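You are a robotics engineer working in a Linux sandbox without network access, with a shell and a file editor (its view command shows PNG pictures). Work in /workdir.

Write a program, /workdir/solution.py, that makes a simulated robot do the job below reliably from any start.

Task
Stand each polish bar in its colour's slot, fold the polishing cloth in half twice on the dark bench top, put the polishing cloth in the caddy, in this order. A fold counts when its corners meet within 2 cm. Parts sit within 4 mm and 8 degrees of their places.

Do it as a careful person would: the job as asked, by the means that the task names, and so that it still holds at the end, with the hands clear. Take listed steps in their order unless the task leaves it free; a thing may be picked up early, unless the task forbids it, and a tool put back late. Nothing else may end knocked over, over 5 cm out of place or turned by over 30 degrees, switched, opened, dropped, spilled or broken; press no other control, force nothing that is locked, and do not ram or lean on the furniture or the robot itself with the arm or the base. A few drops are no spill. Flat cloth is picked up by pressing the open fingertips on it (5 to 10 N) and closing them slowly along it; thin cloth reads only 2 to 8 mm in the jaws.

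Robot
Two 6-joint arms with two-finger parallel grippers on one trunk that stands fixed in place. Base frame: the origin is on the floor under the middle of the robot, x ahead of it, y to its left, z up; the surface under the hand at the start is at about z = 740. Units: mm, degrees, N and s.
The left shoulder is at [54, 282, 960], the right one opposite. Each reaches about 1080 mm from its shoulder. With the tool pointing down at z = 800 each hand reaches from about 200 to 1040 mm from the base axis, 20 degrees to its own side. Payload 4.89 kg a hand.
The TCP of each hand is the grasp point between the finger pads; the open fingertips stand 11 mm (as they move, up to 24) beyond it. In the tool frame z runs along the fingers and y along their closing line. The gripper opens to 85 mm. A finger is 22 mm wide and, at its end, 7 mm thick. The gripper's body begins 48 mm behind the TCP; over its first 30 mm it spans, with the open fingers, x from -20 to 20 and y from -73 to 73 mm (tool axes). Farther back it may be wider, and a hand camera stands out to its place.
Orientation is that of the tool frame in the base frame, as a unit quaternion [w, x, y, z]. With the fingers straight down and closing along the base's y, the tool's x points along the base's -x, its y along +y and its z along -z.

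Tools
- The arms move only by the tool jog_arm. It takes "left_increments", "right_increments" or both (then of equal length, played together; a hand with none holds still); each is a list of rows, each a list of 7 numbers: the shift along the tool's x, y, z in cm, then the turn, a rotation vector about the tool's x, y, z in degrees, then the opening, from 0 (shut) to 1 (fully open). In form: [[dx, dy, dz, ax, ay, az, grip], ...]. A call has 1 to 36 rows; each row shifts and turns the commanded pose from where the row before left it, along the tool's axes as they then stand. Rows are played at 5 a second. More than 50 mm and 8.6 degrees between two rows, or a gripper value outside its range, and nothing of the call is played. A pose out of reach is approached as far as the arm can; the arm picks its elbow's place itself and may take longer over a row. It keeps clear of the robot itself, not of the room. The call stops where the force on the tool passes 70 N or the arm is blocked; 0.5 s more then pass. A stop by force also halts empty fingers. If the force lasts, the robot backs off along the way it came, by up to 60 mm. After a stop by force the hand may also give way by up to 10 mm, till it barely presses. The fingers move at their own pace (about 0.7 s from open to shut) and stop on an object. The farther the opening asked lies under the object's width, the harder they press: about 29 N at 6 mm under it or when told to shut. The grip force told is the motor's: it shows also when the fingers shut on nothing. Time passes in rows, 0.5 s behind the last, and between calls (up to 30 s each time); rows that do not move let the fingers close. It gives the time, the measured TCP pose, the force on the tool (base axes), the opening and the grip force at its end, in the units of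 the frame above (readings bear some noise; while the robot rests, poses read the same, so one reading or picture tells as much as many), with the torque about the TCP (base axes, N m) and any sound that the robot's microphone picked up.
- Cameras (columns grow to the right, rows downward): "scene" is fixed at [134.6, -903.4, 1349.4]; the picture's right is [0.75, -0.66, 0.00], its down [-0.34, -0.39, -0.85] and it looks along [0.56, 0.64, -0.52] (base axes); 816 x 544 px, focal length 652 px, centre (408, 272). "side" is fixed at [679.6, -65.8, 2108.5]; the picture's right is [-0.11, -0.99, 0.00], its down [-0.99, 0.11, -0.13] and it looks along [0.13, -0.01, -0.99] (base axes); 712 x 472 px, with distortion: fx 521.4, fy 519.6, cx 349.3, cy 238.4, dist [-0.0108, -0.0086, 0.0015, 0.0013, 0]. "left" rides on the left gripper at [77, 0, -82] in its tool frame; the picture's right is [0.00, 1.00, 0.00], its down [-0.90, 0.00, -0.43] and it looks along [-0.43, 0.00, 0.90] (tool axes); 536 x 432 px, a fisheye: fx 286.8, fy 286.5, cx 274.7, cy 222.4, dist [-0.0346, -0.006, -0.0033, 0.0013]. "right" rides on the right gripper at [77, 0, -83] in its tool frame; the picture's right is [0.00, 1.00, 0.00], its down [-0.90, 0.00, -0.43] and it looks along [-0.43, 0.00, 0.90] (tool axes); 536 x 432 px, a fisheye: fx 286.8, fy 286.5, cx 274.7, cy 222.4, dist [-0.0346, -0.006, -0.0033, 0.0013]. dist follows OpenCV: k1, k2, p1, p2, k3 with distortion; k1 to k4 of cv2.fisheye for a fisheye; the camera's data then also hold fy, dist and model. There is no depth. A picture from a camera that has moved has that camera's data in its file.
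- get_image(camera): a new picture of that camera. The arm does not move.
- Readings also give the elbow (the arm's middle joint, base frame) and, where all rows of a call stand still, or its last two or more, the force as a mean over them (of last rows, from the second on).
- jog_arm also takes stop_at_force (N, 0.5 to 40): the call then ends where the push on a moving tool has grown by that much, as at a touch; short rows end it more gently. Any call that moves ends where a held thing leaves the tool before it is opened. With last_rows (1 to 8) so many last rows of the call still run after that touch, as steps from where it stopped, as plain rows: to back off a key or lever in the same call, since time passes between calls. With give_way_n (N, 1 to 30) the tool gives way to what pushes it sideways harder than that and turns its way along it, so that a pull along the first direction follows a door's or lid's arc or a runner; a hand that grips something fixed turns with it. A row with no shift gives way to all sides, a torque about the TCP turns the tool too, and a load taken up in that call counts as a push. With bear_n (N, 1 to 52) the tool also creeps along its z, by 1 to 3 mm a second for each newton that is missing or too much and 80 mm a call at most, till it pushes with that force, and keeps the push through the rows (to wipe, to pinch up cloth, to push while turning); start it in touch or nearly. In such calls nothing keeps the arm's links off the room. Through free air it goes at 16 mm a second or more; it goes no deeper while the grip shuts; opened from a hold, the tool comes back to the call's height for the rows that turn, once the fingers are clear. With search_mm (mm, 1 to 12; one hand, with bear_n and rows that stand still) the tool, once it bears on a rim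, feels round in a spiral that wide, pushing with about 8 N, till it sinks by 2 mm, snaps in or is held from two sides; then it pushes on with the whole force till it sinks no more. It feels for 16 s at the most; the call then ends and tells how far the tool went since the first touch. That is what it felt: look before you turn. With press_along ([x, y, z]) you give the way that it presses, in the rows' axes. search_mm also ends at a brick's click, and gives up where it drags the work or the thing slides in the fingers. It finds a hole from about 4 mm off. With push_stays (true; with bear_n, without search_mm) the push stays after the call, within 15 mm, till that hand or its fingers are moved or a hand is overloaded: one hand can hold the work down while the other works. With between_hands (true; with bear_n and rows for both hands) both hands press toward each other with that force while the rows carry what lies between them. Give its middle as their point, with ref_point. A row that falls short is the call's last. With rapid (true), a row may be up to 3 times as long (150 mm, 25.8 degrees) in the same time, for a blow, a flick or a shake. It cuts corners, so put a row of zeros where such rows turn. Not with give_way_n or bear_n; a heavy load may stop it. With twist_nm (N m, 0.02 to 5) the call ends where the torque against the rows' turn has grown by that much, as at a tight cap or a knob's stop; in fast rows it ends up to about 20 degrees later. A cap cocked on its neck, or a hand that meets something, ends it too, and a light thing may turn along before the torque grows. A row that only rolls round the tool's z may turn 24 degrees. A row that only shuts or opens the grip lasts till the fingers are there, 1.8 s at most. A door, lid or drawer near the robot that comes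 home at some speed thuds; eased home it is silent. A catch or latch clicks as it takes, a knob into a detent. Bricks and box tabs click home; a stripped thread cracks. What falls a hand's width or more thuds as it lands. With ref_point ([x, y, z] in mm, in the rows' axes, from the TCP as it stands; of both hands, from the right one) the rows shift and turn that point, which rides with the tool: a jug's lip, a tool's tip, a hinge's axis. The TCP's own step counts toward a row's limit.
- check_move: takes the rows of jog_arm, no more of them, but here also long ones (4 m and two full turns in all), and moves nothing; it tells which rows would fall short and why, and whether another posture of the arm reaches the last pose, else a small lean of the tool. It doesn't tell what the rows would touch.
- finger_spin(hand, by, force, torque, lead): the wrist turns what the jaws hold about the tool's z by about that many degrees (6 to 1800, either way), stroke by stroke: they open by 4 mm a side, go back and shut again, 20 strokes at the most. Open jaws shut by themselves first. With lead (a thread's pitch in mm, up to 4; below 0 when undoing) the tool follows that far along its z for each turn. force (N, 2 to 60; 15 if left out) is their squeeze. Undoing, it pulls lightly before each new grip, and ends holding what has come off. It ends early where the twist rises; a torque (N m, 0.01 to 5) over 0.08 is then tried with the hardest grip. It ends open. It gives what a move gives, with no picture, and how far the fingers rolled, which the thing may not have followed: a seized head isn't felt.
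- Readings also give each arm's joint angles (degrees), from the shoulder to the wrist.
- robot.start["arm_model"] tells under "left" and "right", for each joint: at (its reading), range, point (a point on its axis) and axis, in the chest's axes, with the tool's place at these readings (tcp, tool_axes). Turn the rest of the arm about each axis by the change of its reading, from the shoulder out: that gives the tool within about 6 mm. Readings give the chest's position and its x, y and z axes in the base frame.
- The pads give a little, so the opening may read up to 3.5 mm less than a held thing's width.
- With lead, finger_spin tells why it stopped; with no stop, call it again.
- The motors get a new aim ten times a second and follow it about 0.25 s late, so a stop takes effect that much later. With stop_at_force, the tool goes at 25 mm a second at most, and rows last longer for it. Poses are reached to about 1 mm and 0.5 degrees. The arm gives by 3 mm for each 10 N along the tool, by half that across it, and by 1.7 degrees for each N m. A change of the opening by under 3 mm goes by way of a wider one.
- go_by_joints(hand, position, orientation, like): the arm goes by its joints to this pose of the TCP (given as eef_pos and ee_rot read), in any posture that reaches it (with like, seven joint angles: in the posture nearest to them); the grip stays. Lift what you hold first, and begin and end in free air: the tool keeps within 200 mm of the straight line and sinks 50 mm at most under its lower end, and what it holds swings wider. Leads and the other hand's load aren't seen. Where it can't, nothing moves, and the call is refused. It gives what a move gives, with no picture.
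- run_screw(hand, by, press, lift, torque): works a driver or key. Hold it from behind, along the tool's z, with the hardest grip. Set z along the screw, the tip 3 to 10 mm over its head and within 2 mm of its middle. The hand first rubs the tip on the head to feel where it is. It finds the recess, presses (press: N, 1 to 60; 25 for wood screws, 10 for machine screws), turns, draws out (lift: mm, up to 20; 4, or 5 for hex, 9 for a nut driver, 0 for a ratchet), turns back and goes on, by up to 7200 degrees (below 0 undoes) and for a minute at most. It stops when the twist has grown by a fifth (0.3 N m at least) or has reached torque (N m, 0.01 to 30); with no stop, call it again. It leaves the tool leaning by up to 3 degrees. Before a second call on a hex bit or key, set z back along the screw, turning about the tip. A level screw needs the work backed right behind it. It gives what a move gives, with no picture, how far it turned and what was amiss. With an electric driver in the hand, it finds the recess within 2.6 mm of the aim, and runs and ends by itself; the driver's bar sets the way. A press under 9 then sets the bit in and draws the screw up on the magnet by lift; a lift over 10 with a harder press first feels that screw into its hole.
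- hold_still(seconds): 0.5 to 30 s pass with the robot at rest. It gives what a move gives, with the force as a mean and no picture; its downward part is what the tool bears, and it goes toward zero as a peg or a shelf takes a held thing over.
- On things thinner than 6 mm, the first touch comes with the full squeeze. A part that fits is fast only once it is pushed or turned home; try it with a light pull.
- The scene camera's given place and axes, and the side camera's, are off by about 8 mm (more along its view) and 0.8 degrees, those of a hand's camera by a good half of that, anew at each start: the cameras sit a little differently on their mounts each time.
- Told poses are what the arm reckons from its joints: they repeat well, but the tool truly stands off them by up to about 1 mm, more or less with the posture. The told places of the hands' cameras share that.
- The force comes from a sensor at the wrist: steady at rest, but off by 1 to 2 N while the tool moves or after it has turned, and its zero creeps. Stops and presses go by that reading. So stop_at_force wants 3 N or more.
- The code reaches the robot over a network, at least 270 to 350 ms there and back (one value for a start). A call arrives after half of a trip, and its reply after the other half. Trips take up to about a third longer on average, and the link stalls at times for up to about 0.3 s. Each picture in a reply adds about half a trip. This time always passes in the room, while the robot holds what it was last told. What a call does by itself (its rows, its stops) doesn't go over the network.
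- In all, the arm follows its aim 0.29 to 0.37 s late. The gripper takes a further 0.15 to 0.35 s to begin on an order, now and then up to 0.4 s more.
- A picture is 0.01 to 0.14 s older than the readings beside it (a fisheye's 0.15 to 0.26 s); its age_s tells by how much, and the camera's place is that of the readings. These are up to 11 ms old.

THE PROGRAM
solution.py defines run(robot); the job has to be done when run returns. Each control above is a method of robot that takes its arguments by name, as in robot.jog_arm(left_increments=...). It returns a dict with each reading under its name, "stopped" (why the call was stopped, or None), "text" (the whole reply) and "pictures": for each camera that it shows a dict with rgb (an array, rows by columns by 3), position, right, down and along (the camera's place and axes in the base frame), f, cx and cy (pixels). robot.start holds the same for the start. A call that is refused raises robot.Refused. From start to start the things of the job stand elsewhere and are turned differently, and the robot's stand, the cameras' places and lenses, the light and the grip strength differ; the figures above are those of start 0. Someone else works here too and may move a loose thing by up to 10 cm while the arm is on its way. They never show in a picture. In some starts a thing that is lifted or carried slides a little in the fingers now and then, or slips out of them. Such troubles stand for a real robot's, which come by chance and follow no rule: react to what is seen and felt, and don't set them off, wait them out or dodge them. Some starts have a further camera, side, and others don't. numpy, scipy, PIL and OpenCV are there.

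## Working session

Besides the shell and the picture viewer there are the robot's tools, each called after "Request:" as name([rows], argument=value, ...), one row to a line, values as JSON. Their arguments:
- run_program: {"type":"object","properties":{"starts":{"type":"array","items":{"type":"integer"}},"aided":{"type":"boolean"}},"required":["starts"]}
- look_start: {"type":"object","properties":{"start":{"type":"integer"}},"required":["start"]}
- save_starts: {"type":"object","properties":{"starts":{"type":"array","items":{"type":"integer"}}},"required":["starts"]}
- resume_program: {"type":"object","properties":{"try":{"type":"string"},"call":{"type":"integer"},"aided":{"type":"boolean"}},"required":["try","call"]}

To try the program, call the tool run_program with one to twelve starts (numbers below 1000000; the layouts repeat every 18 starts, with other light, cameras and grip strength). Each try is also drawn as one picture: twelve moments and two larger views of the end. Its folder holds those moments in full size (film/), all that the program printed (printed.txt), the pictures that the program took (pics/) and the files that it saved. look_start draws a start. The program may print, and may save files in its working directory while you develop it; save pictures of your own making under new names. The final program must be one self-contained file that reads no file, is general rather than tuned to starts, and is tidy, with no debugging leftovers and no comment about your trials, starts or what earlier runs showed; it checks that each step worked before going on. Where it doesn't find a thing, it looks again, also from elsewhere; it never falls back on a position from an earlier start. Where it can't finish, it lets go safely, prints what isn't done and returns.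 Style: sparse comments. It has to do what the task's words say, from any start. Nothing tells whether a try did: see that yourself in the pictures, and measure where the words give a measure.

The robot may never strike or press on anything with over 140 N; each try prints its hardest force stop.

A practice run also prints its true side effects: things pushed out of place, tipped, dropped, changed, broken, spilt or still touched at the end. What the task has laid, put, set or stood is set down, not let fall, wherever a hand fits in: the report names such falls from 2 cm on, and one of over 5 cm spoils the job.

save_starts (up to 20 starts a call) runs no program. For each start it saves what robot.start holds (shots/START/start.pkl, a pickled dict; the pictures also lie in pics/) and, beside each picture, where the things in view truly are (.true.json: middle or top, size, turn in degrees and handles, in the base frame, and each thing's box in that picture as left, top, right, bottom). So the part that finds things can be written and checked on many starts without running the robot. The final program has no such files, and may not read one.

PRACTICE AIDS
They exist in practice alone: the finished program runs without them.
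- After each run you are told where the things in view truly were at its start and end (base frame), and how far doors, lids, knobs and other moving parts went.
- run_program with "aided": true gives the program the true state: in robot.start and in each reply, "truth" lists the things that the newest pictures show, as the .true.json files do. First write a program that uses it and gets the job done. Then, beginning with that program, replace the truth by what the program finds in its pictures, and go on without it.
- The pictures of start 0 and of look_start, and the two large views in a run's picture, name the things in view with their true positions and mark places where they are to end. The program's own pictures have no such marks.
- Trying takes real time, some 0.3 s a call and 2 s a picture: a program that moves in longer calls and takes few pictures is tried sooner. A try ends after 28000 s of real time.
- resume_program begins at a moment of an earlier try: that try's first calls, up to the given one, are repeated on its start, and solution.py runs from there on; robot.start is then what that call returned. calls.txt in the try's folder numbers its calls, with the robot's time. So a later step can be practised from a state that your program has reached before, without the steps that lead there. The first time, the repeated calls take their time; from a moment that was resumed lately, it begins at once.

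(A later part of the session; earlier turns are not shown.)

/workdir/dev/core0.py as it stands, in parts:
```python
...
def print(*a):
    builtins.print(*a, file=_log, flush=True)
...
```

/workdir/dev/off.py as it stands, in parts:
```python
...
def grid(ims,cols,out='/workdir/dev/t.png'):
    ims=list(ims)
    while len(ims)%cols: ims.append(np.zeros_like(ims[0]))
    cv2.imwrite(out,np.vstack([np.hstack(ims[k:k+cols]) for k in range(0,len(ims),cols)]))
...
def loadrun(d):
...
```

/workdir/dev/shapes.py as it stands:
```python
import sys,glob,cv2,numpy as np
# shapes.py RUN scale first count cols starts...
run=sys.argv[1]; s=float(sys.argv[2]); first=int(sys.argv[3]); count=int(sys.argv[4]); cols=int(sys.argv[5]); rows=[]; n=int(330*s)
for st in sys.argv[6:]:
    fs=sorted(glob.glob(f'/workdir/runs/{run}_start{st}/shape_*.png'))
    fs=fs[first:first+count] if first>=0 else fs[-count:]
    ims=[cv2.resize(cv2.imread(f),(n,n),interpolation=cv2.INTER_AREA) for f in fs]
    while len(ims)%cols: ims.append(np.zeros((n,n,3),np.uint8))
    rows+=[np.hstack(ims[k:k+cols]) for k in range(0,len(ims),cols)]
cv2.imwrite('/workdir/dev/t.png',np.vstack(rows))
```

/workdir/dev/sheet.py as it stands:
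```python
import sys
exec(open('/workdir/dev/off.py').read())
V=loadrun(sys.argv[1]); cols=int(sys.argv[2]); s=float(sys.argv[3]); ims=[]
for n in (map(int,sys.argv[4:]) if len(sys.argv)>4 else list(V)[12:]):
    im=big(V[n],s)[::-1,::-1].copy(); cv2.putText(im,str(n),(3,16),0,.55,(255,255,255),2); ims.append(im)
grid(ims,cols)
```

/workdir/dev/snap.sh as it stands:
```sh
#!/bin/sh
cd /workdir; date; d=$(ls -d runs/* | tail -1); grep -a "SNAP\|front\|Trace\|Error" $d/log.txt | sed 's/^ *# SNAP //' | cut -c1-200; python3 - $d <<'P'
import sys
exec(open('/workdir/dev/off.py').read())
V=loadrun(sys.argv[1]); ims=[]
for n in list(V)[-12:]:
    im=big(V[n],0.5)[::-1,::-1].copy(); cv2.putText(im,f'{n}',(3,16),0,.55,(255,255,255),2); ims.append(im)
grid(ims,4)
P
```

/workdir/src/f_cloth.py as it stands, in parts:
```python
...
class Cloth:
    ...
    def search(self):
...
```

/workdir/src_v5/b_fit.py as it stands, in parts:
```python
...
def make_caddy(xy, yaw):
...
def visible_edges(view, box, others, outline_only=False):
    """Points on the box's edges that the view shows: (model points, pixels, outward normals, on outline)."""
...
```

Request:
resume_program(try="025_start1005", call=396, aided=true)

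```text
start 1005: the program ran to its end; ended at 892 s after 31 calls; force stops 0; side effects: none; picture: runs/027_start1005/film.png
truly, at the start (base frame, mm): black polish bar middle [743.0, -25.0, 777.0], turned 30.0 degrees; brown polish bar middle [900.0, 209.0, 777.0], turned -39.0 degrees; white polish bar middle [725.0, -234.0, 777.0], turned 171.0 degrees; green polish bar middle [709.0, 146.0, 777.0], turned 23.0 degrees; blue polish bar middle [851.0, -2.0, 777.0], turned 164.0 degrees; red polish bar middle [881.0, 444.0, 777.0], turned -77.0 degrees; polishing cloth middle [978.0, 291.0, 759.0], its own corners [[883.0, 321.0, 748.0], [952.0, 287.0, 741.0], [949.0, 213.0, 741.0], [1045.0, 376.0, 741.0]], 23% lying open; dark bench top top [995.0, 10.0, 740.0], turned -90.0 degrees; caddy top [871.0, -320.0, 748.0], turned -90.0 degrees
truly, at the end (base frame, mm): black polish bar middle [1002.0, -233.0, 785.0], turned -90.0 degrees; brown polish bar middle [1003.0, -269.0, 785.0], turned -90.0 degrees; white polish bar middle [1002.0, -303.0, 785.0], turned 89.0 degrees; green polish bar middle [1003.0, -338.0, 785.0], turned -90.0 degrees; blue polish bar middle [1003.0, -374.0, 785.0], turned 90.0 degrees; red polish bar middle [1003.0, -408.0, 785.0], turned -90.0 degrees; polishing cloth middle [876.0, -324.0, 752.0], its own corners [[959.0, -260.0, 749.0], [956.0, -256.0, 758.0], [959.0, -254.0, 754.0], [957.0, -259.0, 750.0]], 26% lying open; dark bench top top [995.0, 10.0, 740.0], turned -90.0 degrees; caddy top [870.0, -320.0, 748.0], turned -90.0 degrees; caddy middle [893.0, -320.0, 758.0], turned -90.0 degrees; leaflet middle [1228.0, -305.0, 873.0], turned -91.0 degrees
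```

```bash
sh /workdir/dev/snap.sh
```

```text
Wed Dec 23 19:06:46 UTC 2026
up w 4.10 [[0, 0, 0], [5, 2, 7], [7, 0, 6], [1, 4, 2]] [72.4, -86.3, -77.7] 01:9 02:9 03:5 12:3 13:7 23:8
turn w 4.10 [[0, 0, 0], [2, 3, 9], [6, 3, 7], [-1, 3, 1]] [94.4, -34.1, -77.2] 01:10 02:10 03:3 12:4 13:9 23:9
turn w 3.70 [[0, 0, 0], [0, 4, 9], [2, 6, 7], [-3, 2, 1]] [86.0, 23.3, -76.9] 01:10 02:9 03:4 12:3 13:9 23:9
turn w 3.70 [[0, 0, 0], [-3, 3, 10], [-2, 7, 7], [-4, 1, 1]] [50.2, 66.2, -77.1] 01:11 02:10 03:4 12:5 13:9 23:9
0 w 3.70 [[0, 0, 0], [-4, 4, 7], [-3, 7, 6], [-3, 0, 1]] [38.7, 105.8, -76.9] 01:9 02:10 03:3 12:3 13:7 23:9
1 w 3.70 [[0, 0, 0], [-1, 4, 7], [1, 7, 6], [-3, 1, 1]] [85.4, 73.3, -77.0] 01:8 02:9 03:3 12:4 13:7 23:9
2 w 3.70 [[0, 0, 0], [-2, 6, 5], [0, 8, 3], [-4, 2, 1]] [87.7, 88.3, -76.6] 01:8 02:9 03:5 12:3 13:6 23:7
3 w 3.70 [[0, 0, 0], [-3, 5, 9], [0, 7, 6], [-2, 2, 1]] [90.2, 81.9, -62.6] 01:11 02:9 03:3 12:5 13:9 23:7
4 w 3.70 [[0, 0, 0], [-3, 4, 9], [0, 6, 5], [-2, 1, 1]] [89.9, 102.0, -36.6] 01:10 02:8 03:2 12:5 13:9 23:7
5 w 3.70 [[0, 0, 0], [-3, 4, 9], [0, 6, 5], [-2, 1, 1]] [89.0, 107.6, -19.8] 01:10 02:8 03:2 12:5 13:9 23:7
end 01:10 02:8 03:2 12:5 13:9 23:7
```

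View /workdir/dev/t.png

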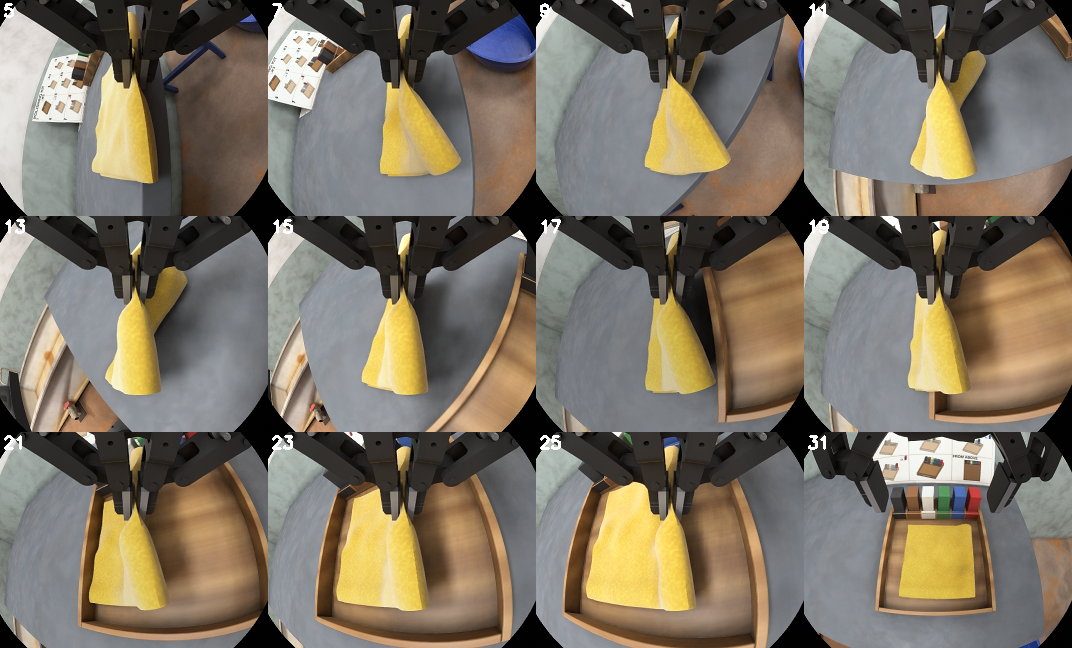

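```bash
cd /workdir; cat dev/sub.py; sed -n '/BARS DONE/,$p' runs/025_start1013/log.txt | grep -a "#\|stopped\|blocked" | grep -v "press\|INTOOL" | cut -c1-170 | head -90; python3 dev/shapes.py 025 0.55 0 35 7 1013
```

```text
def sub(p,*pairs):
    s=open(p).read()
    for a,b in pairs:
        assert s.count(a)==1,(p,a,s.count(a))
        s=s.replace(a,b)
    open(p,'w').write(s)
def between(p,a,b,new):
    s=open(p).read(); i=s.index(a); j=s.index(b,i) if b else len(s)
    open(p,'w').write(s[:i]+new+s[j:])
   # BARS DONE 133
   # shape 135 27.77 0.27 rss 251
   # shape 142 37.51 0.37 rss 251
   # shape 149 37.68 0.38 rss 251
   # shape 156 37.04 0.37 rss 251
   # shape 163 36.63 0.36 rss 251
   # shape 173 34.53 0.28 rss 251
   # shape 175 34.34 0.28 rss 251
   # shape 182 34.70 0.29 rss 251
[189] t=378/1051 l n=36 p=[637.0,336.6,1133.8] F=[-0.5,-2.6,0.2] w=2.3 gf=22.5 {'stop_at_force': 4} stopped in row 27 (right hand): the force on the tool changed by as mu
[189] t=378/1051 r n=36 p=[636.7,-49.4,1131.7] F=[-0.6,2.9,0.3] w=2.3 gf=3.6 {'stop_at_force': 4} stopped in row 27 (right hand): the force on the tool changed by as mu
   # stretched 373.61
   # shape 197 37.28 0.34 rss 251
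   # shape 199 34.34 0.34 rss 251
   # shape 206 34.80 0.33 rss 251
   # shape 213 33.99 0.32 rss 251
   # shape 220 31.95 0.30 rss 251
   # shape 227 31.04 0.29 rss 251
[234] t=475/1488 l n=30 p=[635.7,133.2,1132.7] F=[0.7,-0.2,-0.7] w=1.9 gf=22.9 {'stop_at_force': 4} stopped in row 8 (left hand): the force on the tool changed by as much
[234] t=475/1488 r n=30 p=[634.8,-41.6,1133.5] F=[0.2,-0.3,0.4] w=0.8 gf=0.0 {'stop_at_force': 4} stopped in row 8 (left hand): the force on the tool changed by as much
   # stretched 162.46
   # shape 242 37.44 0.38 rss 251
   # shape 244 37.37 0.38 rss 251
   # UNTANGLE None
   # shape 253 36.44 0.38 rss 251
   # shape 260 37.27 0.38 rss 251
   # shape 267 37.40 0.39 rss 251
[274] t=564/1841 l n=16 p=[635.3,223.6,1133.0] F=[-0.4,-0.3,0.0] w=1.9 gf=23.0 {'stop_at_force': 4} stopped in row 16 (right hand): the held thing left the tool; the comm
[274] t=564/1841 r n=16 p=[636.9,-218.8,1132.5] F=[0.3,0.0,-0.1] w=0.0 gf=18.4 {'stop_at_force': 4} stopped in row 16 (right hand): the held thing left the tool; the comm
   # SLIP ['left', 'right'] ['left']
   # shape 278 53.54 0.46 rss 251
   # shape 280 51.83 0.46 rss 251
   # shape 287 51.40 0.45 rss 251
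   # stretched 427.31
   # shape 302 49.67 0.49 rss 251
   # shape 309 49.69 0.49 rss 251
[316] t=662/2259 l n=33 p=[634.7,176.1,1132.2] F=[0.0,-1.8,-1.0] w=2.3 gf=22.4 {'stop_at_force': 4} stopped in row 9 (right hand): the force on the tool changed by as muc
[316] t=662/2259 r n=33 p=[637.6,-135.0,1133.2] F=[-0.3,2.5,-0.2] w=1.9 gf=22.6 {'stop_at_force': 4} stopped in row 9 (right hand): the force on the tool changed by as mu
   # stretched 298.59
   # shape 324 53.43 0.54 rss 251
   # shape 326 53.42 0.54 rss 251
   # UNTANGLE None
   # shape 335 48.59 0.49 rss 251
   # shape 337 48.54 0.49 rss 251
   # shape 344 47.81 0.48 rss 251
[351] t=737/2519 l n=21 p=[636.4,252.3,1132.6] F=[-0.1,-2.0,-0.5] w=1.9 gf=22.2 {'stop_at_force': 4} stopped in row 7 (right hand): the force on the tool changed by as mu
[351] t=737/2519 r n=21 p=[636.7,-5.5,1133.1] F=[0.2,2.9,0.1] w=1.9 gf=23.2 {'stop_at_force': 4} stopped in row 7 (right hand): the force on the tool changed by as muc
   # stretched 245.34
   # shape 359 41.32 0.39 rss 251
   # shape 361 39.97 0.39 rss 251
   # shape 368 41.33 0.41 rss 251
[375] t=796/2762 l n=20 p=[636.8,268.1,1132.2] F=[-0.3,-3.2,0.5] w=9.1 gf=23.1 {'stop_at_force': 4} stopped in row 20 (right hand): the force on the tool changed by as mu
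[375] t=796/2762 r n=20 p=[636.2,-168.8,1133.5] F=[-0.2,3.8,0.3] w=1.9 gf=22.9 {'stop_at_force': 4} stopped in row 20 (right hand): the force on the tool changed by as mu
   # stretched 424.48
   # shape 383 39.62 0.36 rss 251
   # shape 390 38.86 0.36 rss 251
[397] t=848/2977 l n=34 p=[635.4,364.4,1132.2] F=[-0.6,-2.9,-0.6] w=9.1 gf=23.3 {'stop_at_force': 4} stopped in row 12 (right hand): the force on the tool changed by as m
[397] t=848/2977 r n=34 p=[637.3,41.2,1133.6] F=[0.3,2.6,0.1] w=1.9 gf=22.6 {'stop_at_force': 4} stopped in row 12 (right hand): the force on the tool changed by as mu
   # stretched 310.75
   # shape 405 98.44 0.96 rss 251
   # OPEN 408 [[886.0, 219.0, 754.0], [597.0, 209.0, 744.0], [602.0, -123.0, 741.0], [895.0, -106.0, 741.0]]
   # shape 411 96.92 0.97 rss 251
   # front [[597.0, 208.9], [599.0, -122.4]] [3.1, 3.8] [[886.0, 219.0, 754.0], [597.0, 209.0, 744.0], [602.0, -123.0, 741.0], [895.0, -106.0, 741.0]]
   # shape 419 96.45 0.96 rss 251
   # front [[585.7, 207.1], [584.6, -121.6]] [3.2, 3.7] [[878.0, 217.0, 753.0], [588.0, 208.0, 742.0], [589.0, -122.0, 740.0], [883.0, -107.0, 741.0]]
   # shape 427 97.45 0.97 rss 251
   # front [[580.5, 207.6], [578.9, -121.6]] [1.7, 3.9] [[873.0, 217.0, 753.0], [582.0, 208.0, 738.0], [585.0, -121.0, 735.0], [878.0, -108.0, 741.0]]
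   # offsets [[11.1, -19.1], [11.7, 19.3]]
   # shape 438 49.80 0.59 rss 251
   # ends [[617.0, 222.8], [623.7, -104.0]] [4.6, 2.7] 329.16 326.79 [[621.0, 225.0, 741.0], [782.0, 218.0, 872.0], [782.0, -113.0, 865.0], [620.0, -102.0, 742.0]]
   # FOLD1 444
   # Traceback (most recent call last):
```

View /workdir/dev/t.png

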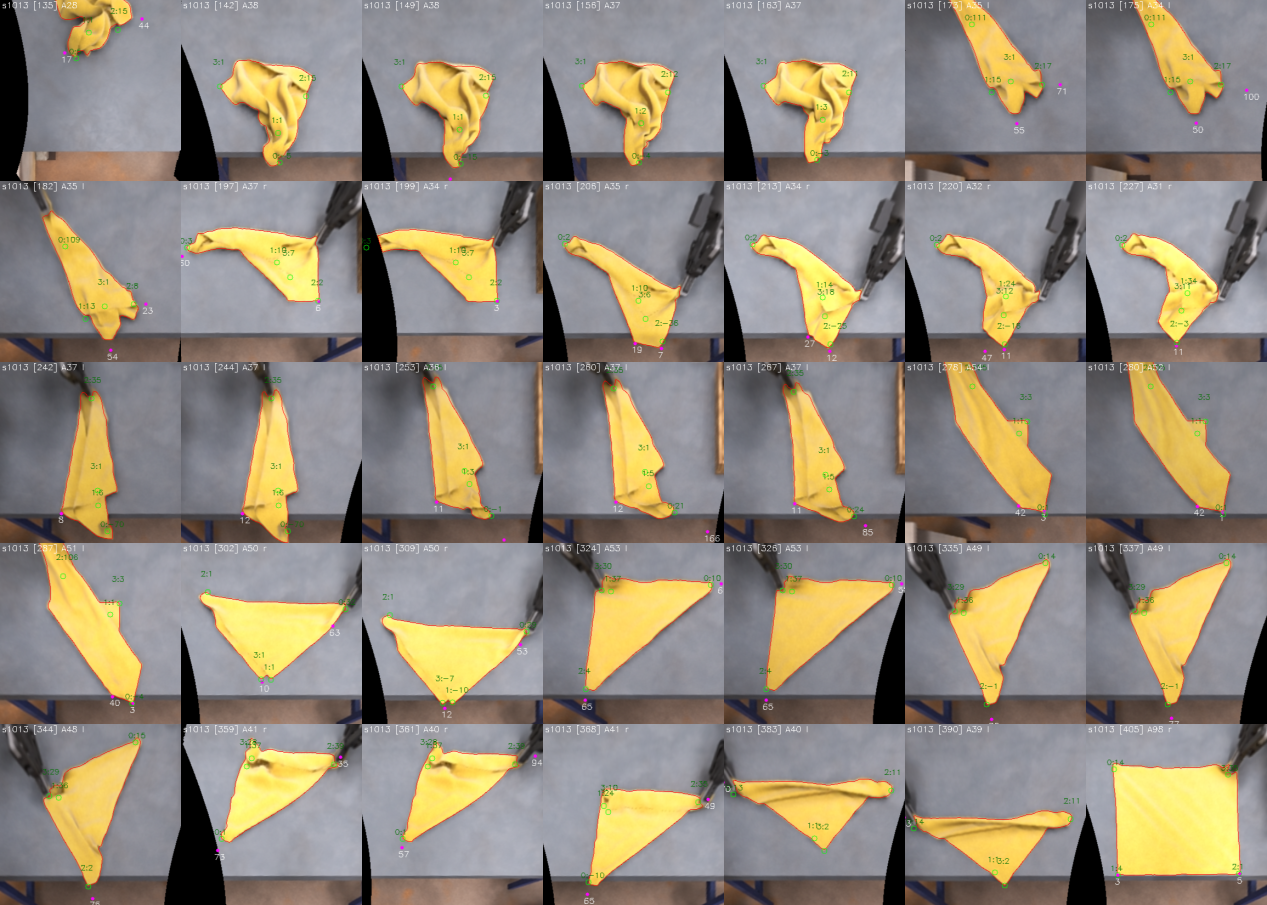

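```bash
cd /workdir; for s in 1005 1008 1011 1012; do echo "== $s"; sed '/BARS DONE/q' runs/025_start$s/log.txt | grep -a -B7 "# found" | grep -a "#\|stopped\|^--" | cut -c1-230 | sed 's/, /,/g; s/\.0\b//g' | tail -22; done
```

```text
== 1005
[52] t=101/191 r n=21 p=[793.1,152.6,934.7] F=[0.2,-0.7,-0.3] w=0 gf=29.4  stopped in row 7 (right hand): the held thing left the tool; the comma
   # found brown[712.2,198.8,758] yaw53.6 q0.96 E[0.2,-0.2,0],-0.4,tilt90 0.57
--
[149] t=295/517 r n=27 p=[837.8,26,935.7] F=[0.3,-0.2,1.5] w=0 gf=26.6  stopped in row 13 (right hand): the held thing left the tool; the comm
   # found red[851.5,186.6,758] yaw35.4 q1.00 E[-0.5,-0.4,0],0.4,tilt90 0.74
--
[173] t=346/608 r n=1 p=[750.3,211.4,882.1] F=[-0.1,0,0.2] w=0 gf=26.4  stopped in row 1 (right hand): the held thing left the tool; the comma
   # found red[754.2,210.9,777.5] yaw92.7 q0.98 E[0.2,-0.1,0.5],-0.3,tilt180 0.92
--
   # in slot green[989.5,-336.5,796.6] yaw-0.2 q0.83 E[-13.5,1.5,11.6],-0.2,tilt0
   # in slot blue[1005.8,-375.1,782.6] yaw-0.2 q0.87 E[2.8,-1.1,-2.4],-0.2,tilt0
   # in slot red[1000.3,-408.5,786.5] yaw-0.2 q0.95 E[-2.7,-0.5,1.5],-0.2,tilt180
   # found white[1001.9,-303.6,785.5] yaw0.1 q0.90 E[-0.1,-0.6,0.5],1.1,tilt0 0.64
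   # found green[1002.4,-338.9,785.5] yaw0.4 q0.93 E[-0.6,-0.9,0.5],0.4,tilt0 0.69
== 1008
   # caddy choices 1.50 wood[847.8,-371.1,758] yaw-0.3 q0.51 E[3.8,-1.1,0],-0.3,tilt0 wood[823.2,-346.1,758] yaw89.8 q0.25 E[-20.8,23.9,0],89.8,tilt0 wood[780,-370.6,758] yaw179.5 q0.43 E[-64,-0.6,0],-0
   # found brown[699.2,-31.7,777.5] yaw167.7 q0.99 E[1.2,0.3,0.5],-0.3,tilt0 0.78
== 1011
[24] t=46/99 r n=4 p=[667.8,-501.8,882.1] F=[0,0.5,-0.4] w=0 gf=19  stopped in row 4 (right hand): the held thing left the tool; the comma
   # found black[668.7,-501.9,777.5] yaw27.7 q0.95 E[-0.3,0.1,0.5],0.7,tilt0 0.86
--
[69] t=132/254 r n=6 p=[949.9,-402,911.3] F=[0.7,-0.3,-0.6] w=0 gf=18  stopped in row 1 (right hand): the held thing left the tool; the comma
   # found None 0.30
--
   # found white[868,-378.2,766] yaw1 q0.90 E[-0,0.8,0],-0,tilt90 0.49
--
[110] t=211/384 r n=15 p=[880.9,-331.4,937.3] F=[-0.4,-0.7,0.9] w=0 gf=18.2  stopped in row 12 (right hand): the held thing left the tool; the comm
   # found white[810.4,-260.8,777.5] yaw60.5 q0.96 E[0.4,0.2,0.5],-2.5,tilt0 0.82
--
   # in slot green[938.4,-434.8,797] yaw0.1 q0.83 E[-13.6,3.2,12],1.1,tilt0
   # in slot blue[953.5,-473.7,784.1] yaw0.1 q0.84 E[1.5,-0.7,-0.9],0.1,tilt0
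   # in slot red[951.4,-506.8,786] yaw0.1 q0.86 E[-1.6,0.2,1],1.1,tilt0
   # found white[952.7,-402.7,785.5] yaw0 q0.88 E[-0.3,0.3,0.5],0,tilt0 0.62
   # found green[951.8,-437.5,785.5] yaw-1.6 q0.93 E[-0.2,0.5,0.5],-0.6,tilt0 0.74
== 1012
   # found red[812.8,-368.2,785.5] yaw-0.6 q1.00 E[-0.2,-0.2,0.5],-0.6,tilt0 0.84
--
   # in slot green[940,-387.1,791.4] yaw-1.4 q0.85 E[-8,0.9,6.4],-0.4,tilt0
   # in slot blue[941.3,-422.9,788.2] yaw-1.4 q0.87 E[-4.7,0.1,3.2],-0.4,tilt0
   # in slot red[936.2,-456.4,792.2] yaw-1.4 q0.91 E[-8.8,1.6,7.2],0.6,tilt0
   # found white[947.7,-353.8,785.5] yaw-1.2 q0.84 E[-1.3,-0.8,0.5],-0.2,tilt0 0.57
```

```bash
cd /workdir; sed -n '/===== red/,/BARS DONE/p' runs/025_start1012/log.txt | grep -a "#\|stopped\|^--" | cut -c1-200 | sed 's/, /,/g; s/\.0\b//g' | head -50; sed '/===== brown/q' runs/025_start1001/log.txt | grep -a "#" | cut -c1-160
```

```text
   # ===== red
   # refit red[871.9,-31.4,777.5] yaw68.2 q0.96 E[-0.1,-0.4,0.5],0.2,tilt0 red[871.2,-32.1,777.5] yaw69.8 q0.98 E[-0.8,-1.1,0.5],1.8,tilt0
   # hold red[948.3,-458.9,864.3] yaw-0.4 q0.98 E[-0.7,0.1,0.3],-0.4,tilt1 [0.4,-0.1,0.9]
   # hold red[948,-458.9,864.2] yaw-0.4 q0.96 E[-1,0.1,0.2],-0.4,tilt1 [0.7,-0.1,0.8]
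   # caddy wood[832.7,-370.2,758] yaw-0.2 q0.94 E[-8.3,-0.2,0],-0.2,tilt0 wood[840.5,-370.2,758] yaw-0.2 q0.97 E[-0.5,-0.2,0],-0.2,tilt0
   # caddy wood[832.8,-370.6,758] yaw-0.3 q0.71 E[-8.2,-0.6,0],-0.3,tilt0 wood[840.5,-370.2,758] yaw-0.2 q0.97 E[-0.5,-0.2,0],-0.2,tilt0
   # hold red[942.5,-459.2,866.8] yaw-0.1 q0.98 E[-0.5,-0.2,-0.2],-0.1,tilt0 [0,-0.3,-0.6]
   # hold red[941.8,-459.3,867.4] yaw-0.1 q0.98 E[-1.2,-0.3,0.4],-0.1,tilt0 [0.6,-0.3,-1.4]
[110] t=208/386 r n=7 p=[940,-457.8,859.4] F=[-0.3,0.1,1] w=26 gf=36.2 {'stop_at_force': 6} stopped in row 5 (right hand): the force on the tool changed by as muc
   # short 28.29 12.72
   # hold red[942.4,-458,843.8] yaw-0.1 q0.90 E[-0.6,0,0.8],-0.1,tilt0 [-0.4,-0.2,-1]
   # hold red[941.7,-457.9,844.5] yaw-0.1 q0.90 E[-1.3,0.1,1.5],-0.1,tilt0 [0.2,-0.2,-1.8]
   # caddy wood[833.4,-370.1,758] yaw-0.3 q0.97 E[-7.6,-0.1,0],-0.3,tilt0 wood[832.8,-370.6,758] yaw-0.3 q0.71 E[-8.2,-0.6,0],-0.3,tilt0
[114] t=215/399 r n=14 p=[925.7,-457.1,854.3] F=[0.2,0.6,-2.2] w=26 gf=36 {'stop_at_force': 6} stopped in row 7 (right hand): the force on the tool changed by as muc
   # short 24.24 13.77
   # hold red[942.6,-458.5,842.4] yaw-0.4 q0.98 E[-0.4,-0.5,0.4],-0.4,tilt0 [-0.1,0.4,1.6]
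   # hold red[941.9,-458.5,843.1] yaw-0.3 q0.98 E[-1.1,-0.5,1.1],-0.3,tilt0 [0.5,0.4,0.9]
   # caddy wood[836.1,-368.4,758] yaw-1.3 q1.00 E[-0.9,-0.4,0],-0.3,tilt0 wood[833.4,-370.1,758] yaw-0.3 q0.97 E[-3.6,-2.1,0],0.7,tilt0
[118] t=221/411 r n=14 p=[927.3,-456.9,860.5] F=[-0.2,0.9,1.1] w=26 gf=36 {'stop_at_force': 6} stopped in row 5 (right hand): the force on the tool changed by as muc
   # short 28.82 12.15
   # hold red[943.6,-458.3,843.8] yaw-1.3 q0.98 E[-0.4,-0.3,-0.2],-0.3,tilt0 [0.2,-0.2,0.2]
   # hold red[943.1,-458.3,844.2] yaw-1.3 q0.98 E[-0.9,-0.3,0.2],-0.3,tilt0 [0.6,-0.2,-0.3]
   # caddy wood[837.1,-368.5,758] yaw-1.2 q1.00 E[0.1,-0.5,0],-0.2,tilt0 wood[836.1,-368.4,758] yaw-1.3 q1.00 E[-0.9,-0.4,0],-0.3,tilt0
[122] t=227/425 r n=15 p=[928.9,-458.7,860.7] F=[0.5,-0.4,0.8] w=26 gf=35.7 {'stop_at_force': 6} stopped in row 5 (right hand): the force on the tool changed by as muc
   # short 28.81 11.94
   # hold red[944.3,-458.1,844] yaw-1.3 q0.96 E[-0.7,-0.1,0],-0.3,tilt0 [0.2,0,-0.4]
   # hold red[945.4,-458.2,843] yaw-1.3 q0.96 E[0.4,-0.2,-1],-0.3,tilt0 [-0.8,-0,0.9]
   # caddy wood[836,-368.5,758] yaw-1.3 q1.00 E[-1,-0.5,0],-0.3,tilt0 wood[837.1,-368.5,758] yaw-1.2 q1.00 E[0.1,-0.5,0],-0.2,tilt0
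   # hold red[943.7,-458.1,865.1] yaw-1.4 q0.94 E[-0.3,-0.1,0.1],-0.4,tilt0 [-0.2,0.1,-0.2]
   # hold red[944.2,-458.1,865.2] yaw-1.3 q0.96 E[0.2,-0.1,0.2],-0.3,tilt0 [-0.8,0.2,-0.3]
[130] t=240/453 r n=7 p=[941.3,-458.1,859.5] F=[0.2,-0.1,0.8] w=26 gf=35.5 {'stop_at_force': 6} stopped in row 5 (right hand): the force on the tool changed by as muc
   # short 28.20 12.53
   # hold red[943.6,-458.6,843.5] yaw-1.3 q0.94 E[-0.4,-0.6,0.5],-0.3,tilt0 [-0.3,0.1,0.1]
   # hold red[942.9,-458.6,844] yaw-1.3 q0.96 E[-1.1,-0.6,1],-0.3,tilt0 [0.3,0.1,-0.6]
   # caddy wood[836.8,-368.3,758] yaw-1.5 q1.00 E[-0.2,-0.3,0],-0.5,tilt0 wood[836,-368.5,758] yaw-1.3 q1.00 E[-1,-0.5,0],-0.3,tilt0
[134] t=246/465 r n=14 p=[928.2,-454.8,860.8] F=[0.6,-0.2,0.8] w=26 gf=35.8 {'stop_at_force': 6} stopped in row 5 (right hand): the force on the tool changed by as muc
   # short 29.47 12.50
   # hold red[943.4,-458.7,843.3] yaw-1.4 q1.00 E[-0.6,-0.7,0.3],-0.4,tilt0 [0.9,-0.4,0.7]
   # hold red[942.9,-458.7,843.7] yaw-1.4 q1.00 E[-1.1,-0.7,0.7],-0.4,tilt0 [1.3,-0.5,0.2]
   # caddy wood[836.8,-368.5,758] yaw-1.3 q1.00 E[-0.2,-0.5,0],-0.3,tilt0 wood[836.8,-368.3,758] yaw-1.5 q1.00 E[-0.2,-0.3,0],-0.5,tilt0
[138] t=252/476 r n=15 p=[927.9,-461,860.6] F=[-0.4,0.5,0.1] w=26 gf=35.6 {'stop_at_force': 6} stopped in row 5 (right hand): the force on the tool changed by as muc
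   # short 28.49 11.72
   # hold red[814.5,-368.1,831.7] yaw-0.1 q0.98 E[-0.5,-0.1,0.7],-0.1,tilt0 [-0.6,0,-0.2]
   # hold red[813.9,-368.1,832.3] yaw-0.1 q1.00 E[-1.1,-0.1,1.3],-0.1,tilt0 [-0,-0,-0.9]
[143] t=261/495 r n=3 p=[811,-367.7,831.8] F=[-0.3,0,0.6] w=26 gf=35.9 {'stop_at_force': 5} stopped in row 3 (right hand): the force on the tool changed by as muc
   # found red[812.8,-368.2,785.5] yaw-0.6 q1.00 E[-0.2,-0.2,0.5],-0.6,tilt0 0.84
   # refit red[812.9,-368.2,785.5] yaw-0.7 q1.00 E[-0.1,-0.2,0.5],-0.7,tilt0 red[812.8,-368.2,785.5] yaw-0.6 q1.00 E[-0.2,-0.2,0.5],-0.6,tilt0
   # hold red[945.3,-458.3,866.3] yaw-1.3 q1.00 E[0.3,-0.3,-0.7],-0.3,tilt1 [-0.4,0.2,0.5]
   # hold red[944.8,-458.3,867] yaw-1.3 q0.98 E[-0.2,-0.3,-0],-0.3,tilt1 [0,0.2,-0.2]
   # caddy wood[837.2,-368.2,758] yaw-1.3 q1.00 E[0.2,-0.2,0],-0.3,tilt0 wood[836.8,-368.5,758] yaw-1.3 q1.00 E[-0.2,-0.5,0],-0.3,tilt0
   # caddy choices 1.49 wood[839.1, -324.3, 758.0] yaw0.8 q0.51 E[-4.9, -4.3, 0.0],0.8,tilt0 wood[817.3, -299.9, 758.0] yaw90.8 q0.36 E[-26.7, 20.1, 0.0],-89.2,
   # found black[776.9, 2.9, 777.5] yaw-0.3 q1.00 E[-0.1, -0.1, 0.5],-0.3,tilt0 0.79
   # found brown[887.3, 92.0, 777.5] yaw61.9 q0.96 E[-0.7, -1.0, 0.5],-0.1,tilt0 0.78
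   # found green[739.5, 115.0, 777.5] yaw31.4 q0.98 E[-0.5, -0.0, 0.5],-0.6,tilt0 0.93
   # found blue[697.6, -2.0, 777.5] yaw164.1 q0.97 E[-0.4, -0.0, 0.5],-0.9,tilt0 0.85
   # EDGE 595.00
   # ===== black
   # refit black[776.9, 2.4, 777.5] yaw0.1 q0.99 E[-0.1, -0.6, 0.5],0.1,tilt0 black[777.1, 2.7, 777.5] yaw-0.5 q1.00 E[0.1, -0.3, 0.5],-0.5,tilt0
   # hold black[953.5, -234.3, 865.7] yaw-0.0 q0.74 E[-0.5, -1.3, -1.3],-0.0,tilt0 [-0.1, -0.7, 1.5]
   # hold black[953.1, -234.4, 867.0] yaw-0.0 q0.94 E[-0.9, -1.4, 0.0],-0.0,tilt0 [0.1, -0.8, 0.2]
   # caddy wood[842.9, -320.8, 758.0] yaw-0.1 q0.96 E[-1.1, -0.8, 0.0],-0.1,tilt0 wood[843.1, -321.2, 758.0] yaw-0.0 q0.85 E[-0.9, -1.2, 0.0],-0.0,tilt0
   # short 26.37 -3
   # hold black[952.0, -233.6, 845.3] yaw-0.5 q0.98 E[-1.0, -0.6, 0.3],-0.5,tilt0 [0.2, -0.2, -2.0]
   # hold black[951.6, -233.5, 845.7] yaw-0.5 q0.96 E[-1.4, -0.5, 0.7],-0.5,tilt0 [0.6, -0.1, -2.5]
   # caddy wood[843.0, -320.9, 758.0] yaw-0.1 q0.84 E[-1.0, -0.9, 0.0],-0.1,tilt0 wood[842.9, -320.8, 758.0] yaw-0.1 q0.96 E[-1.1, -0.8, 0.0],-0.1,tilt0
   # short 0.22 -3
   # in slot black[949.3, -233.4, 796.9] yaw-0.1 q0.68 E[-4.7, -0.4, 11.9],-0.1,tilt0
   # ===== brown
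```

```bash
cd /workdir; sed -n '/^\[10[5-9]\]/,/^\[112\]/p;/^\[12[5-9]\]/,/^\[132\]/p;/^\[155\]/,/BARS DONE/p' runs/025_start1012/log.txt | grep -av " look " | cut -c1-170 | sed 's/, /,/g; s/\.0\b//g' | head -60; python3 dev/sheet.py runs/025_start1012 3 0.8 104 106 108 112 128 132
```

```text
[105] t=201/371 r n=7 p=[790.6,-369.8,960.4] F=[-0.7,-2.1,1.3] w=26 gf=35.9  
   # caddy wood[832.8,-370.6,758] yaw-0.3 q0.71 E[-8.2,-0.6,0],-0.3,tilt0 wood[840.5,-370.2,758] yaw-0.2 q0.97 E[-0.5,-0.2,0],-0.2,tilt0
[107] t=204/377 r n=8 p=[940.6,-459.1,912.4] F=[-1.2,-1.1,1.5] w=26 gf=36  
   # hold red[942.5,-459.2,866.8] yaw-0.1 q0.98 E[-0.5,-0.2,-0.2],-0.1,tilt0 [0,-0.3,-0.6]
   # hold red[941.8,-459.3,867.4] yaw-0.1 q0.98 E[-1.2,-0.3,0.4],-0.1,tilt0 [0.6,-0.3,-1.4]
[109] t=206/383 r n=3 p=[939.5,-458.5,868.5] F=[-0.6,-1.5,1] w=26 gf=36.2  
[110] t=208/386 r n=7 p=[940,-457.8,859.4] F=[-0.3,0.1,1] w=26 gf=36.2 {'stop_at_force': 6} stopped in row 5 (right hand): the force on the tool changed by as muc
   # short 28.29 12.72
[111] t=210/390 r n=3 p=[940.2,-457.6,888.4] F=[-0.2,0.4,-1.2] w=26 gf=35.5  
[125] t=232/437 r n=7 p=[786.7,-369.2,959.6] F=[0.8,-1.3,-1.3] w=26 gf=35.7  
   # caddy wood[836,-368.5,758] yaw-1.3 q1.00 E[-1,-0.5,0],-0.3,tilt0 wood[837.1,-368.5,758] yaw-1.2 q1.00 E[0.1,-0.5,0],-0.2,tilt0
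[127] t=235/444 r n=8 p=[941.6,-458.2,910.9] F=[-0.5,-0.6,-1.5] w=26 gf=35.4  
   # hold red[943.7,-458.1,865.1] yaw-1.4 q0.94 E[-0.3,-0.1,0.1],-0.4,tilt0 [-0.2,0.1,-0.2]
   # hold red[944.2,-458.1,865.2] yaw-1.3 q0.96 E[0.2,-0.1,0.2],-0.3,tilt0 [-0.8,0.2,-0.3]
[129] t=238/449 r n=3 p=[941.7,-458.4,869.5] F=[-0.6,-1.8,-1.8] w=26 gf=35.8  
[130] t=240/453 r n=7 p=[941.3,-458.1,859.5] F=[0.2,-0.1,0.8] w=26 gf=35.5 {'stop_at_force': 6} stopped in row 5 (right hand): the force on the tool changed by as muc
   # short 28.20 12.53
[131] t=241/456 r n=3 p=[940.9,-458.4,889.3] F=[0.5,0,-1.4] w=26 gf=35.5  
[155] t=282/532 r n=1 p=[813.2,-368.3,831] F=[-1,0.7,0.7] w=26 gf=36  
[156] t=283/535 r n=4 p=[812.7,-368.4,890.5] F=[-0.8,0.8,-2.6] w=26 gf=36.7  
[157] t=286/540 r n=8 p=[944.6,-458.4,912.4] F=[-0.7,1.3,-1.1] w=26 gf=35.7  
   # hold red[945.3,-458.3,866.3] yaw-1.3 q1.00 E[0.3,-0.3,-0.7],-0.3,tilt1 [-0.4,0.2,0.5]
   # hold red[944.8,-458.3,867] yaw-1.3 q0.98 E[-0.2,-0.3,-0],-0.3,tilt1 [0,0.2,-0.2]
   # caddy wood[837.2,-368.2,758] yaw-1.3 q1.00 E[0.2,-0.2,0],-0.3,tilt0 wood[836.8,-368.5,758] yaw-1.3 q1.00 E[-0.2,-0.5,0],-0.3,tilt0
[159] t=288/546 r n=3 p=[944,-459,869.3] F=[-0.7,0.1,-1.3] w=26 gf=35.3  
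[160] t=291/551 r n=7 p=[944.2,-457.7,844.2] F=[0.6,0.6,-0.5] w=26 gf=35.3 {'stop_at_force': 6} 
   # short 12.60 12.46
[161] t=293/555 r n=1 p=[944.5,-457.7,846] F=[0,0.2,3.7] w=30.4 gf=0.1  
[162] t=294/557 r n=3 p=[944.3,-457.6,868.4] F=[-0.3,0.6,0.1] w=30.4 gf=0  
[163] t=296/560 r n=2 p=[939.8,-457.8,926] F=[-0.2,0.3,-0.8] w=30.4 gf=0.1  
   # in slot red[945.7,-458.3,782.1] yaw-1.3 q0.94 E[0.7,-0.3,-2.9],0.7,tilt0
[165] t=299/565 r n=7 p=[787.6,-367.7,959.1] F=[0.2,0.7,-0.3] w=85.2 gf=0  
   # caddy wood[835.7,-368.4,758] yaw-1.4 q1.00 E[-1.3,-0.4,0],-0.4,tilt0 wood[837.2,-368.2,758] yaw-1.3 q1.00 E[0.2,-0.2,0],-0.3,tilt0
   # in slot black[947.2,-284.3,785.6] yaw-1.4 q0.97 E[-1.8,-0.3,0.6],-0.4,tilt0
   # in slot brown[946.7,-319.5,785.6] yaw-1.4 q0.74 E[-1.3,-0.5,0.6],-0.4,tilt0
   # in slot white[928.6,-355.9,802] yaw-1.4 q0.59 E[-20.4,-2.9,17],-0.4,tilt0
   # in slot green[940,-387.1,791.4] yaw-1.4 q0.85 E[-8,0.9,6.4],-0.4,tilt0
   # in slot blue[941.3,-422.9,788.2] yaw-1.4 q0.87 E[-4.7,0.1,3.2],-0.4,tilt0
   # in slot red[936.2,-456.4,792.2] yaw-1.4 q0.91 E[-8.8,1.6,7.2],0.6,tilt0
[167] t=302/571 r n=6 p=[864.2,-313.2,960.6] F=[0.3,-0.1,1.5] w=85.2 gf=0  
[169] t=305/577 r n=10 p=[871.7,-405.7,960] F=[0.3,1.6,-1.5] w=85.2 gf=0.1  
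   # found white[947.7,-353.8,785.5] yaw-1.2 q0.84 E[-1.3,-0.8,0.5],-0.2,tilt0 0.57
   # BARS DONE 170
```

View /workdir/dev/t.png

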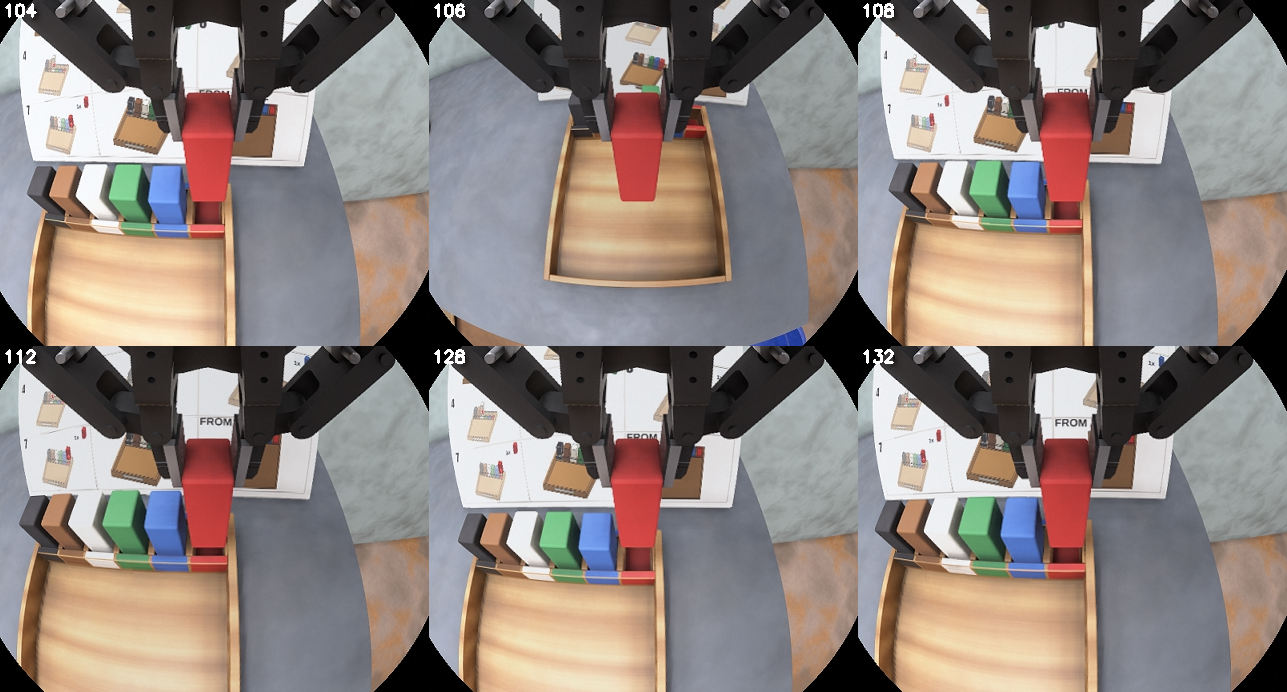

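```bash
cd /workdir; cat dev/off.py; cat > dev/t25.py <<'E'
exec(open('/workdir/dev/off.py').read())
V=loadrun('runs/025_start1012'); ims=[]
for n in (104,106,112):
    v=V[n]; print(n,[ (t['centre'],t['yaw']) for t in v.truth if t['name']=='caddy' and 'centre' in t])
    for x in (841,832.8):
        c=make_caddy((x,-370.2),-0.2)
        loc,px,nor,ol=visible_edges(v,c,[])
        im=cv2.resize(v.rgb[...,::-1],None,fx=2,fy=2,interpolation=cv2.INTER_CUBIC)
        for p in px: cv2.circle(im,tuple(np.round(p*2+.5).astype(int).tolist()),1,(255,0,255),-1)
        im=im[::-1,::-1].copy(); ims.append(im[300:864,100:760] if n!=106 else im[200:764,200:860])
grid(ims[:4],2)
E
python3 dev/t25.py
```

```text
import pickle,glob,sys,time,os
src=''.join(open(f).read() for f in sorted(glob.glob('/workdir/src/[a-z]_*.py')))
exec(compile(src,'src','exec'))
def mkview(h,r,width=85):
    p=r['pictures'][h] if 'pictures' in r else r
    F=np.column_stack([p['right'],p['down'],p['along']])
    M=np.array([[0,-.9031,-.4293],[1,0,0],[0,-.4293,.9031]])
    R=F@M.T
    return View(h,p,np.array(p['position'])-R@[77,0,-82.6],R,width,np.zeros(6))
def load(d):
    D=pickle.load(open(d+'/data.pkl','rb'))
    return [mkview(h,r) for h,r in D],{x['name']:x for h,r in D for x in r['truth'] if 'centre' in x}
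def drawbox(im,v,c,R,size,col,s):
    P=box_points(*[(-a/2,a/2) for a in size])
    for i,j in itertools.combinations(range(8),2):
        if (P[i]!=P[j]).sum()==1:
            t=np.linspace(0,1,12)[:,None]
            uv=v.project(c+(P[i]*t+P[j]*(1-t))@R.T)
            cv2.polylines(im,[np.round(((uv+.5)*s-.5)*8).astype(np.int32)],False,col,1,cv2.LINE_AA,3)
def big(v,s): return cv2.resize(v.rgb[:,:,::-1],None,fx=s,fy=s,interpolation=cv2.INTER_CUBIC)
def grid(ims,cols,out='/workdir/dev/t.png'):
    ims=list(ims)
    while len(ims)%cols: ims.append(np.zeros_like(ims[0]))
    cv2.imwrite(out,np.vstack([np.hstack(ims[k:k+cols]) for k in range(0,len(ims),cols)]))
def note(*a): pass
def loadrun(d):
    out={}
    with open(d+'/views.pkl','rb') as f:
        while True:
            try: r=pickle.load(f)
            except EOFError: break
            v=View(r['hand'],r['picture'],r['tcp'],r['axes'],r['width'],r['error']); v.error=r['error']
            v.truth={x['name']:x for x in r['truth'] or [] if 'centre' in x}; out[r['n']]=v
    return out
def tbox(v,name):
    t=v.truth['caddy' if name=='wood' else name+' polish bar']
    return make_caddy(t['centre'],t['yaw']+90) if name=='wood' else make_bar(name,t['centre'],turn((t['yaw']+90)*UP))
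def dots(im,v,box,s,col):
    for p in v.project(box.world(np.array(box.edges)[:,0])):
        if abs(p).max()<3000: cv2.circle(im,tuple(np.round((p+.5)*s-.5).astype(int).tolist()),1,col,-1)Traceback (most recent call last):
  File "/workdir/dev/t25.py", line 4, in <module>
    v=V[n]; print(n,[ (t['centre'],t['yaw']) for t in v.truth if t['name']=='caddy' and 'centre' in t])
                                                                 ~^^^^^^^^
TypeError: string indices must be integers, not 'str'
```

View /workdir/dev/t.png

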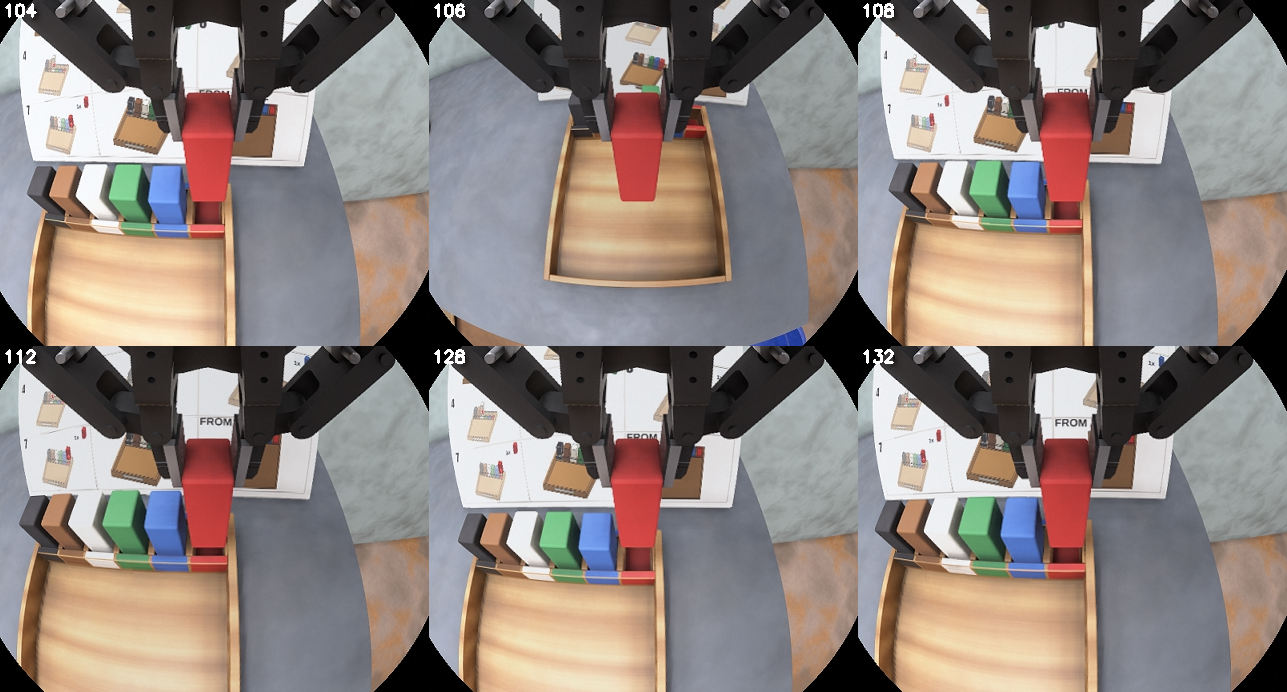

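```bash
cd /workdir; cat > dev/t25.py <<'E'
exec(open('/workdir/dev/off.py').read())
V=loadrun('runs/025_start1012'); ims=[]
for n in (104,106):
    v=V[n]; print(n, v.truth.get('caddy'))
    for x in (841,832.8):
        c=make_caddy((x,-370.2),-0.2)
        loc,px,nor,ol=visible_edges(v,c,[])
        im=cv2.resize(v.rgb[...,::-1],None,fx=2,fy=2,interpolation=cv2.INTER_CUBIC)
        for p in px: cv2.circle(im,tuple(np.round(p*2+.5).astype(int).tolist()),1,(255,0,255),-1)
        im=im[::-1,::-1].copy(); ims.append(im[400:864,50:710] if n!=106 else im[280:744,200:860])
grid(ims[:4],2)
E
python3 dev/t25.py; grep -a "# caddy w" runs/02[15]*/log.txt | python3 -c "
import sys,re
for l in sys.stdin:
    m=re.search(r'E\[(.*?), (.*?),',l)
    if max(abs(float(m[1])),abs(float(m[2])))>2.5: print(l[:130].strip())
"; grep -a "# caddy w" runs/02[15]*/log.txt | wc -l
```

```text
104 {'name': 'caddy', 'centre': [841.0, -370.0, 758.0], 'size': [224.0, 274.0, 36.0], 'yaw': -90.0, 'tilt': 0, 'foot_top_z': [740.0, 776.0]}
106 {'name': 'caddy', 'centre': [841.0, -370.0, 758.0], 'size': [224.0, 274.0, 36.0], 'yaw': -90.0, 'tilt': 0, 'foot_top_z': [740.0, 776.0]}
runs/021_start13/log.txt:   # caddy wood[836.0, -421.0, 758.0] yaw0.1 q0.91 E[-6.0, -1.0, 0.0],0.1,tilt0 wood[842.9, -421.0, 758.0
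runs/021_start16/log.txt:   # caddy wood[835.8, -320.6, 758.0] yaw-0.3 q1.00 E[-7.2, -0.6, 0.0],-0.3,tilt0 wood[843.7, -320.8, 758
runs/025_start1012/log.txt:   # caddy wood[832.7, -370.2, 758.0] yaw-0.2 q0.94 E[-8.3, -0.2, 0.0],-0.2,tilt0 wood[840.5, -370.2, 7
runs/025_start1012/log.txt:   # caddy wood[832.8, -370.6, 758.0] yaw-0.3 q0.71 E[-8.2, -0.6, 0.0],-0.3,tilt0 wood[840.5, -370.2, 7
runs/025_start1012/log.txt:   # caddy wood[833.4, -370.1, 758.0] yaw-0.3 q0.97 E[-7.6, -0.1, 0.0],-0.3,tilt0 wood[832.8, -370.6, 7
183
```

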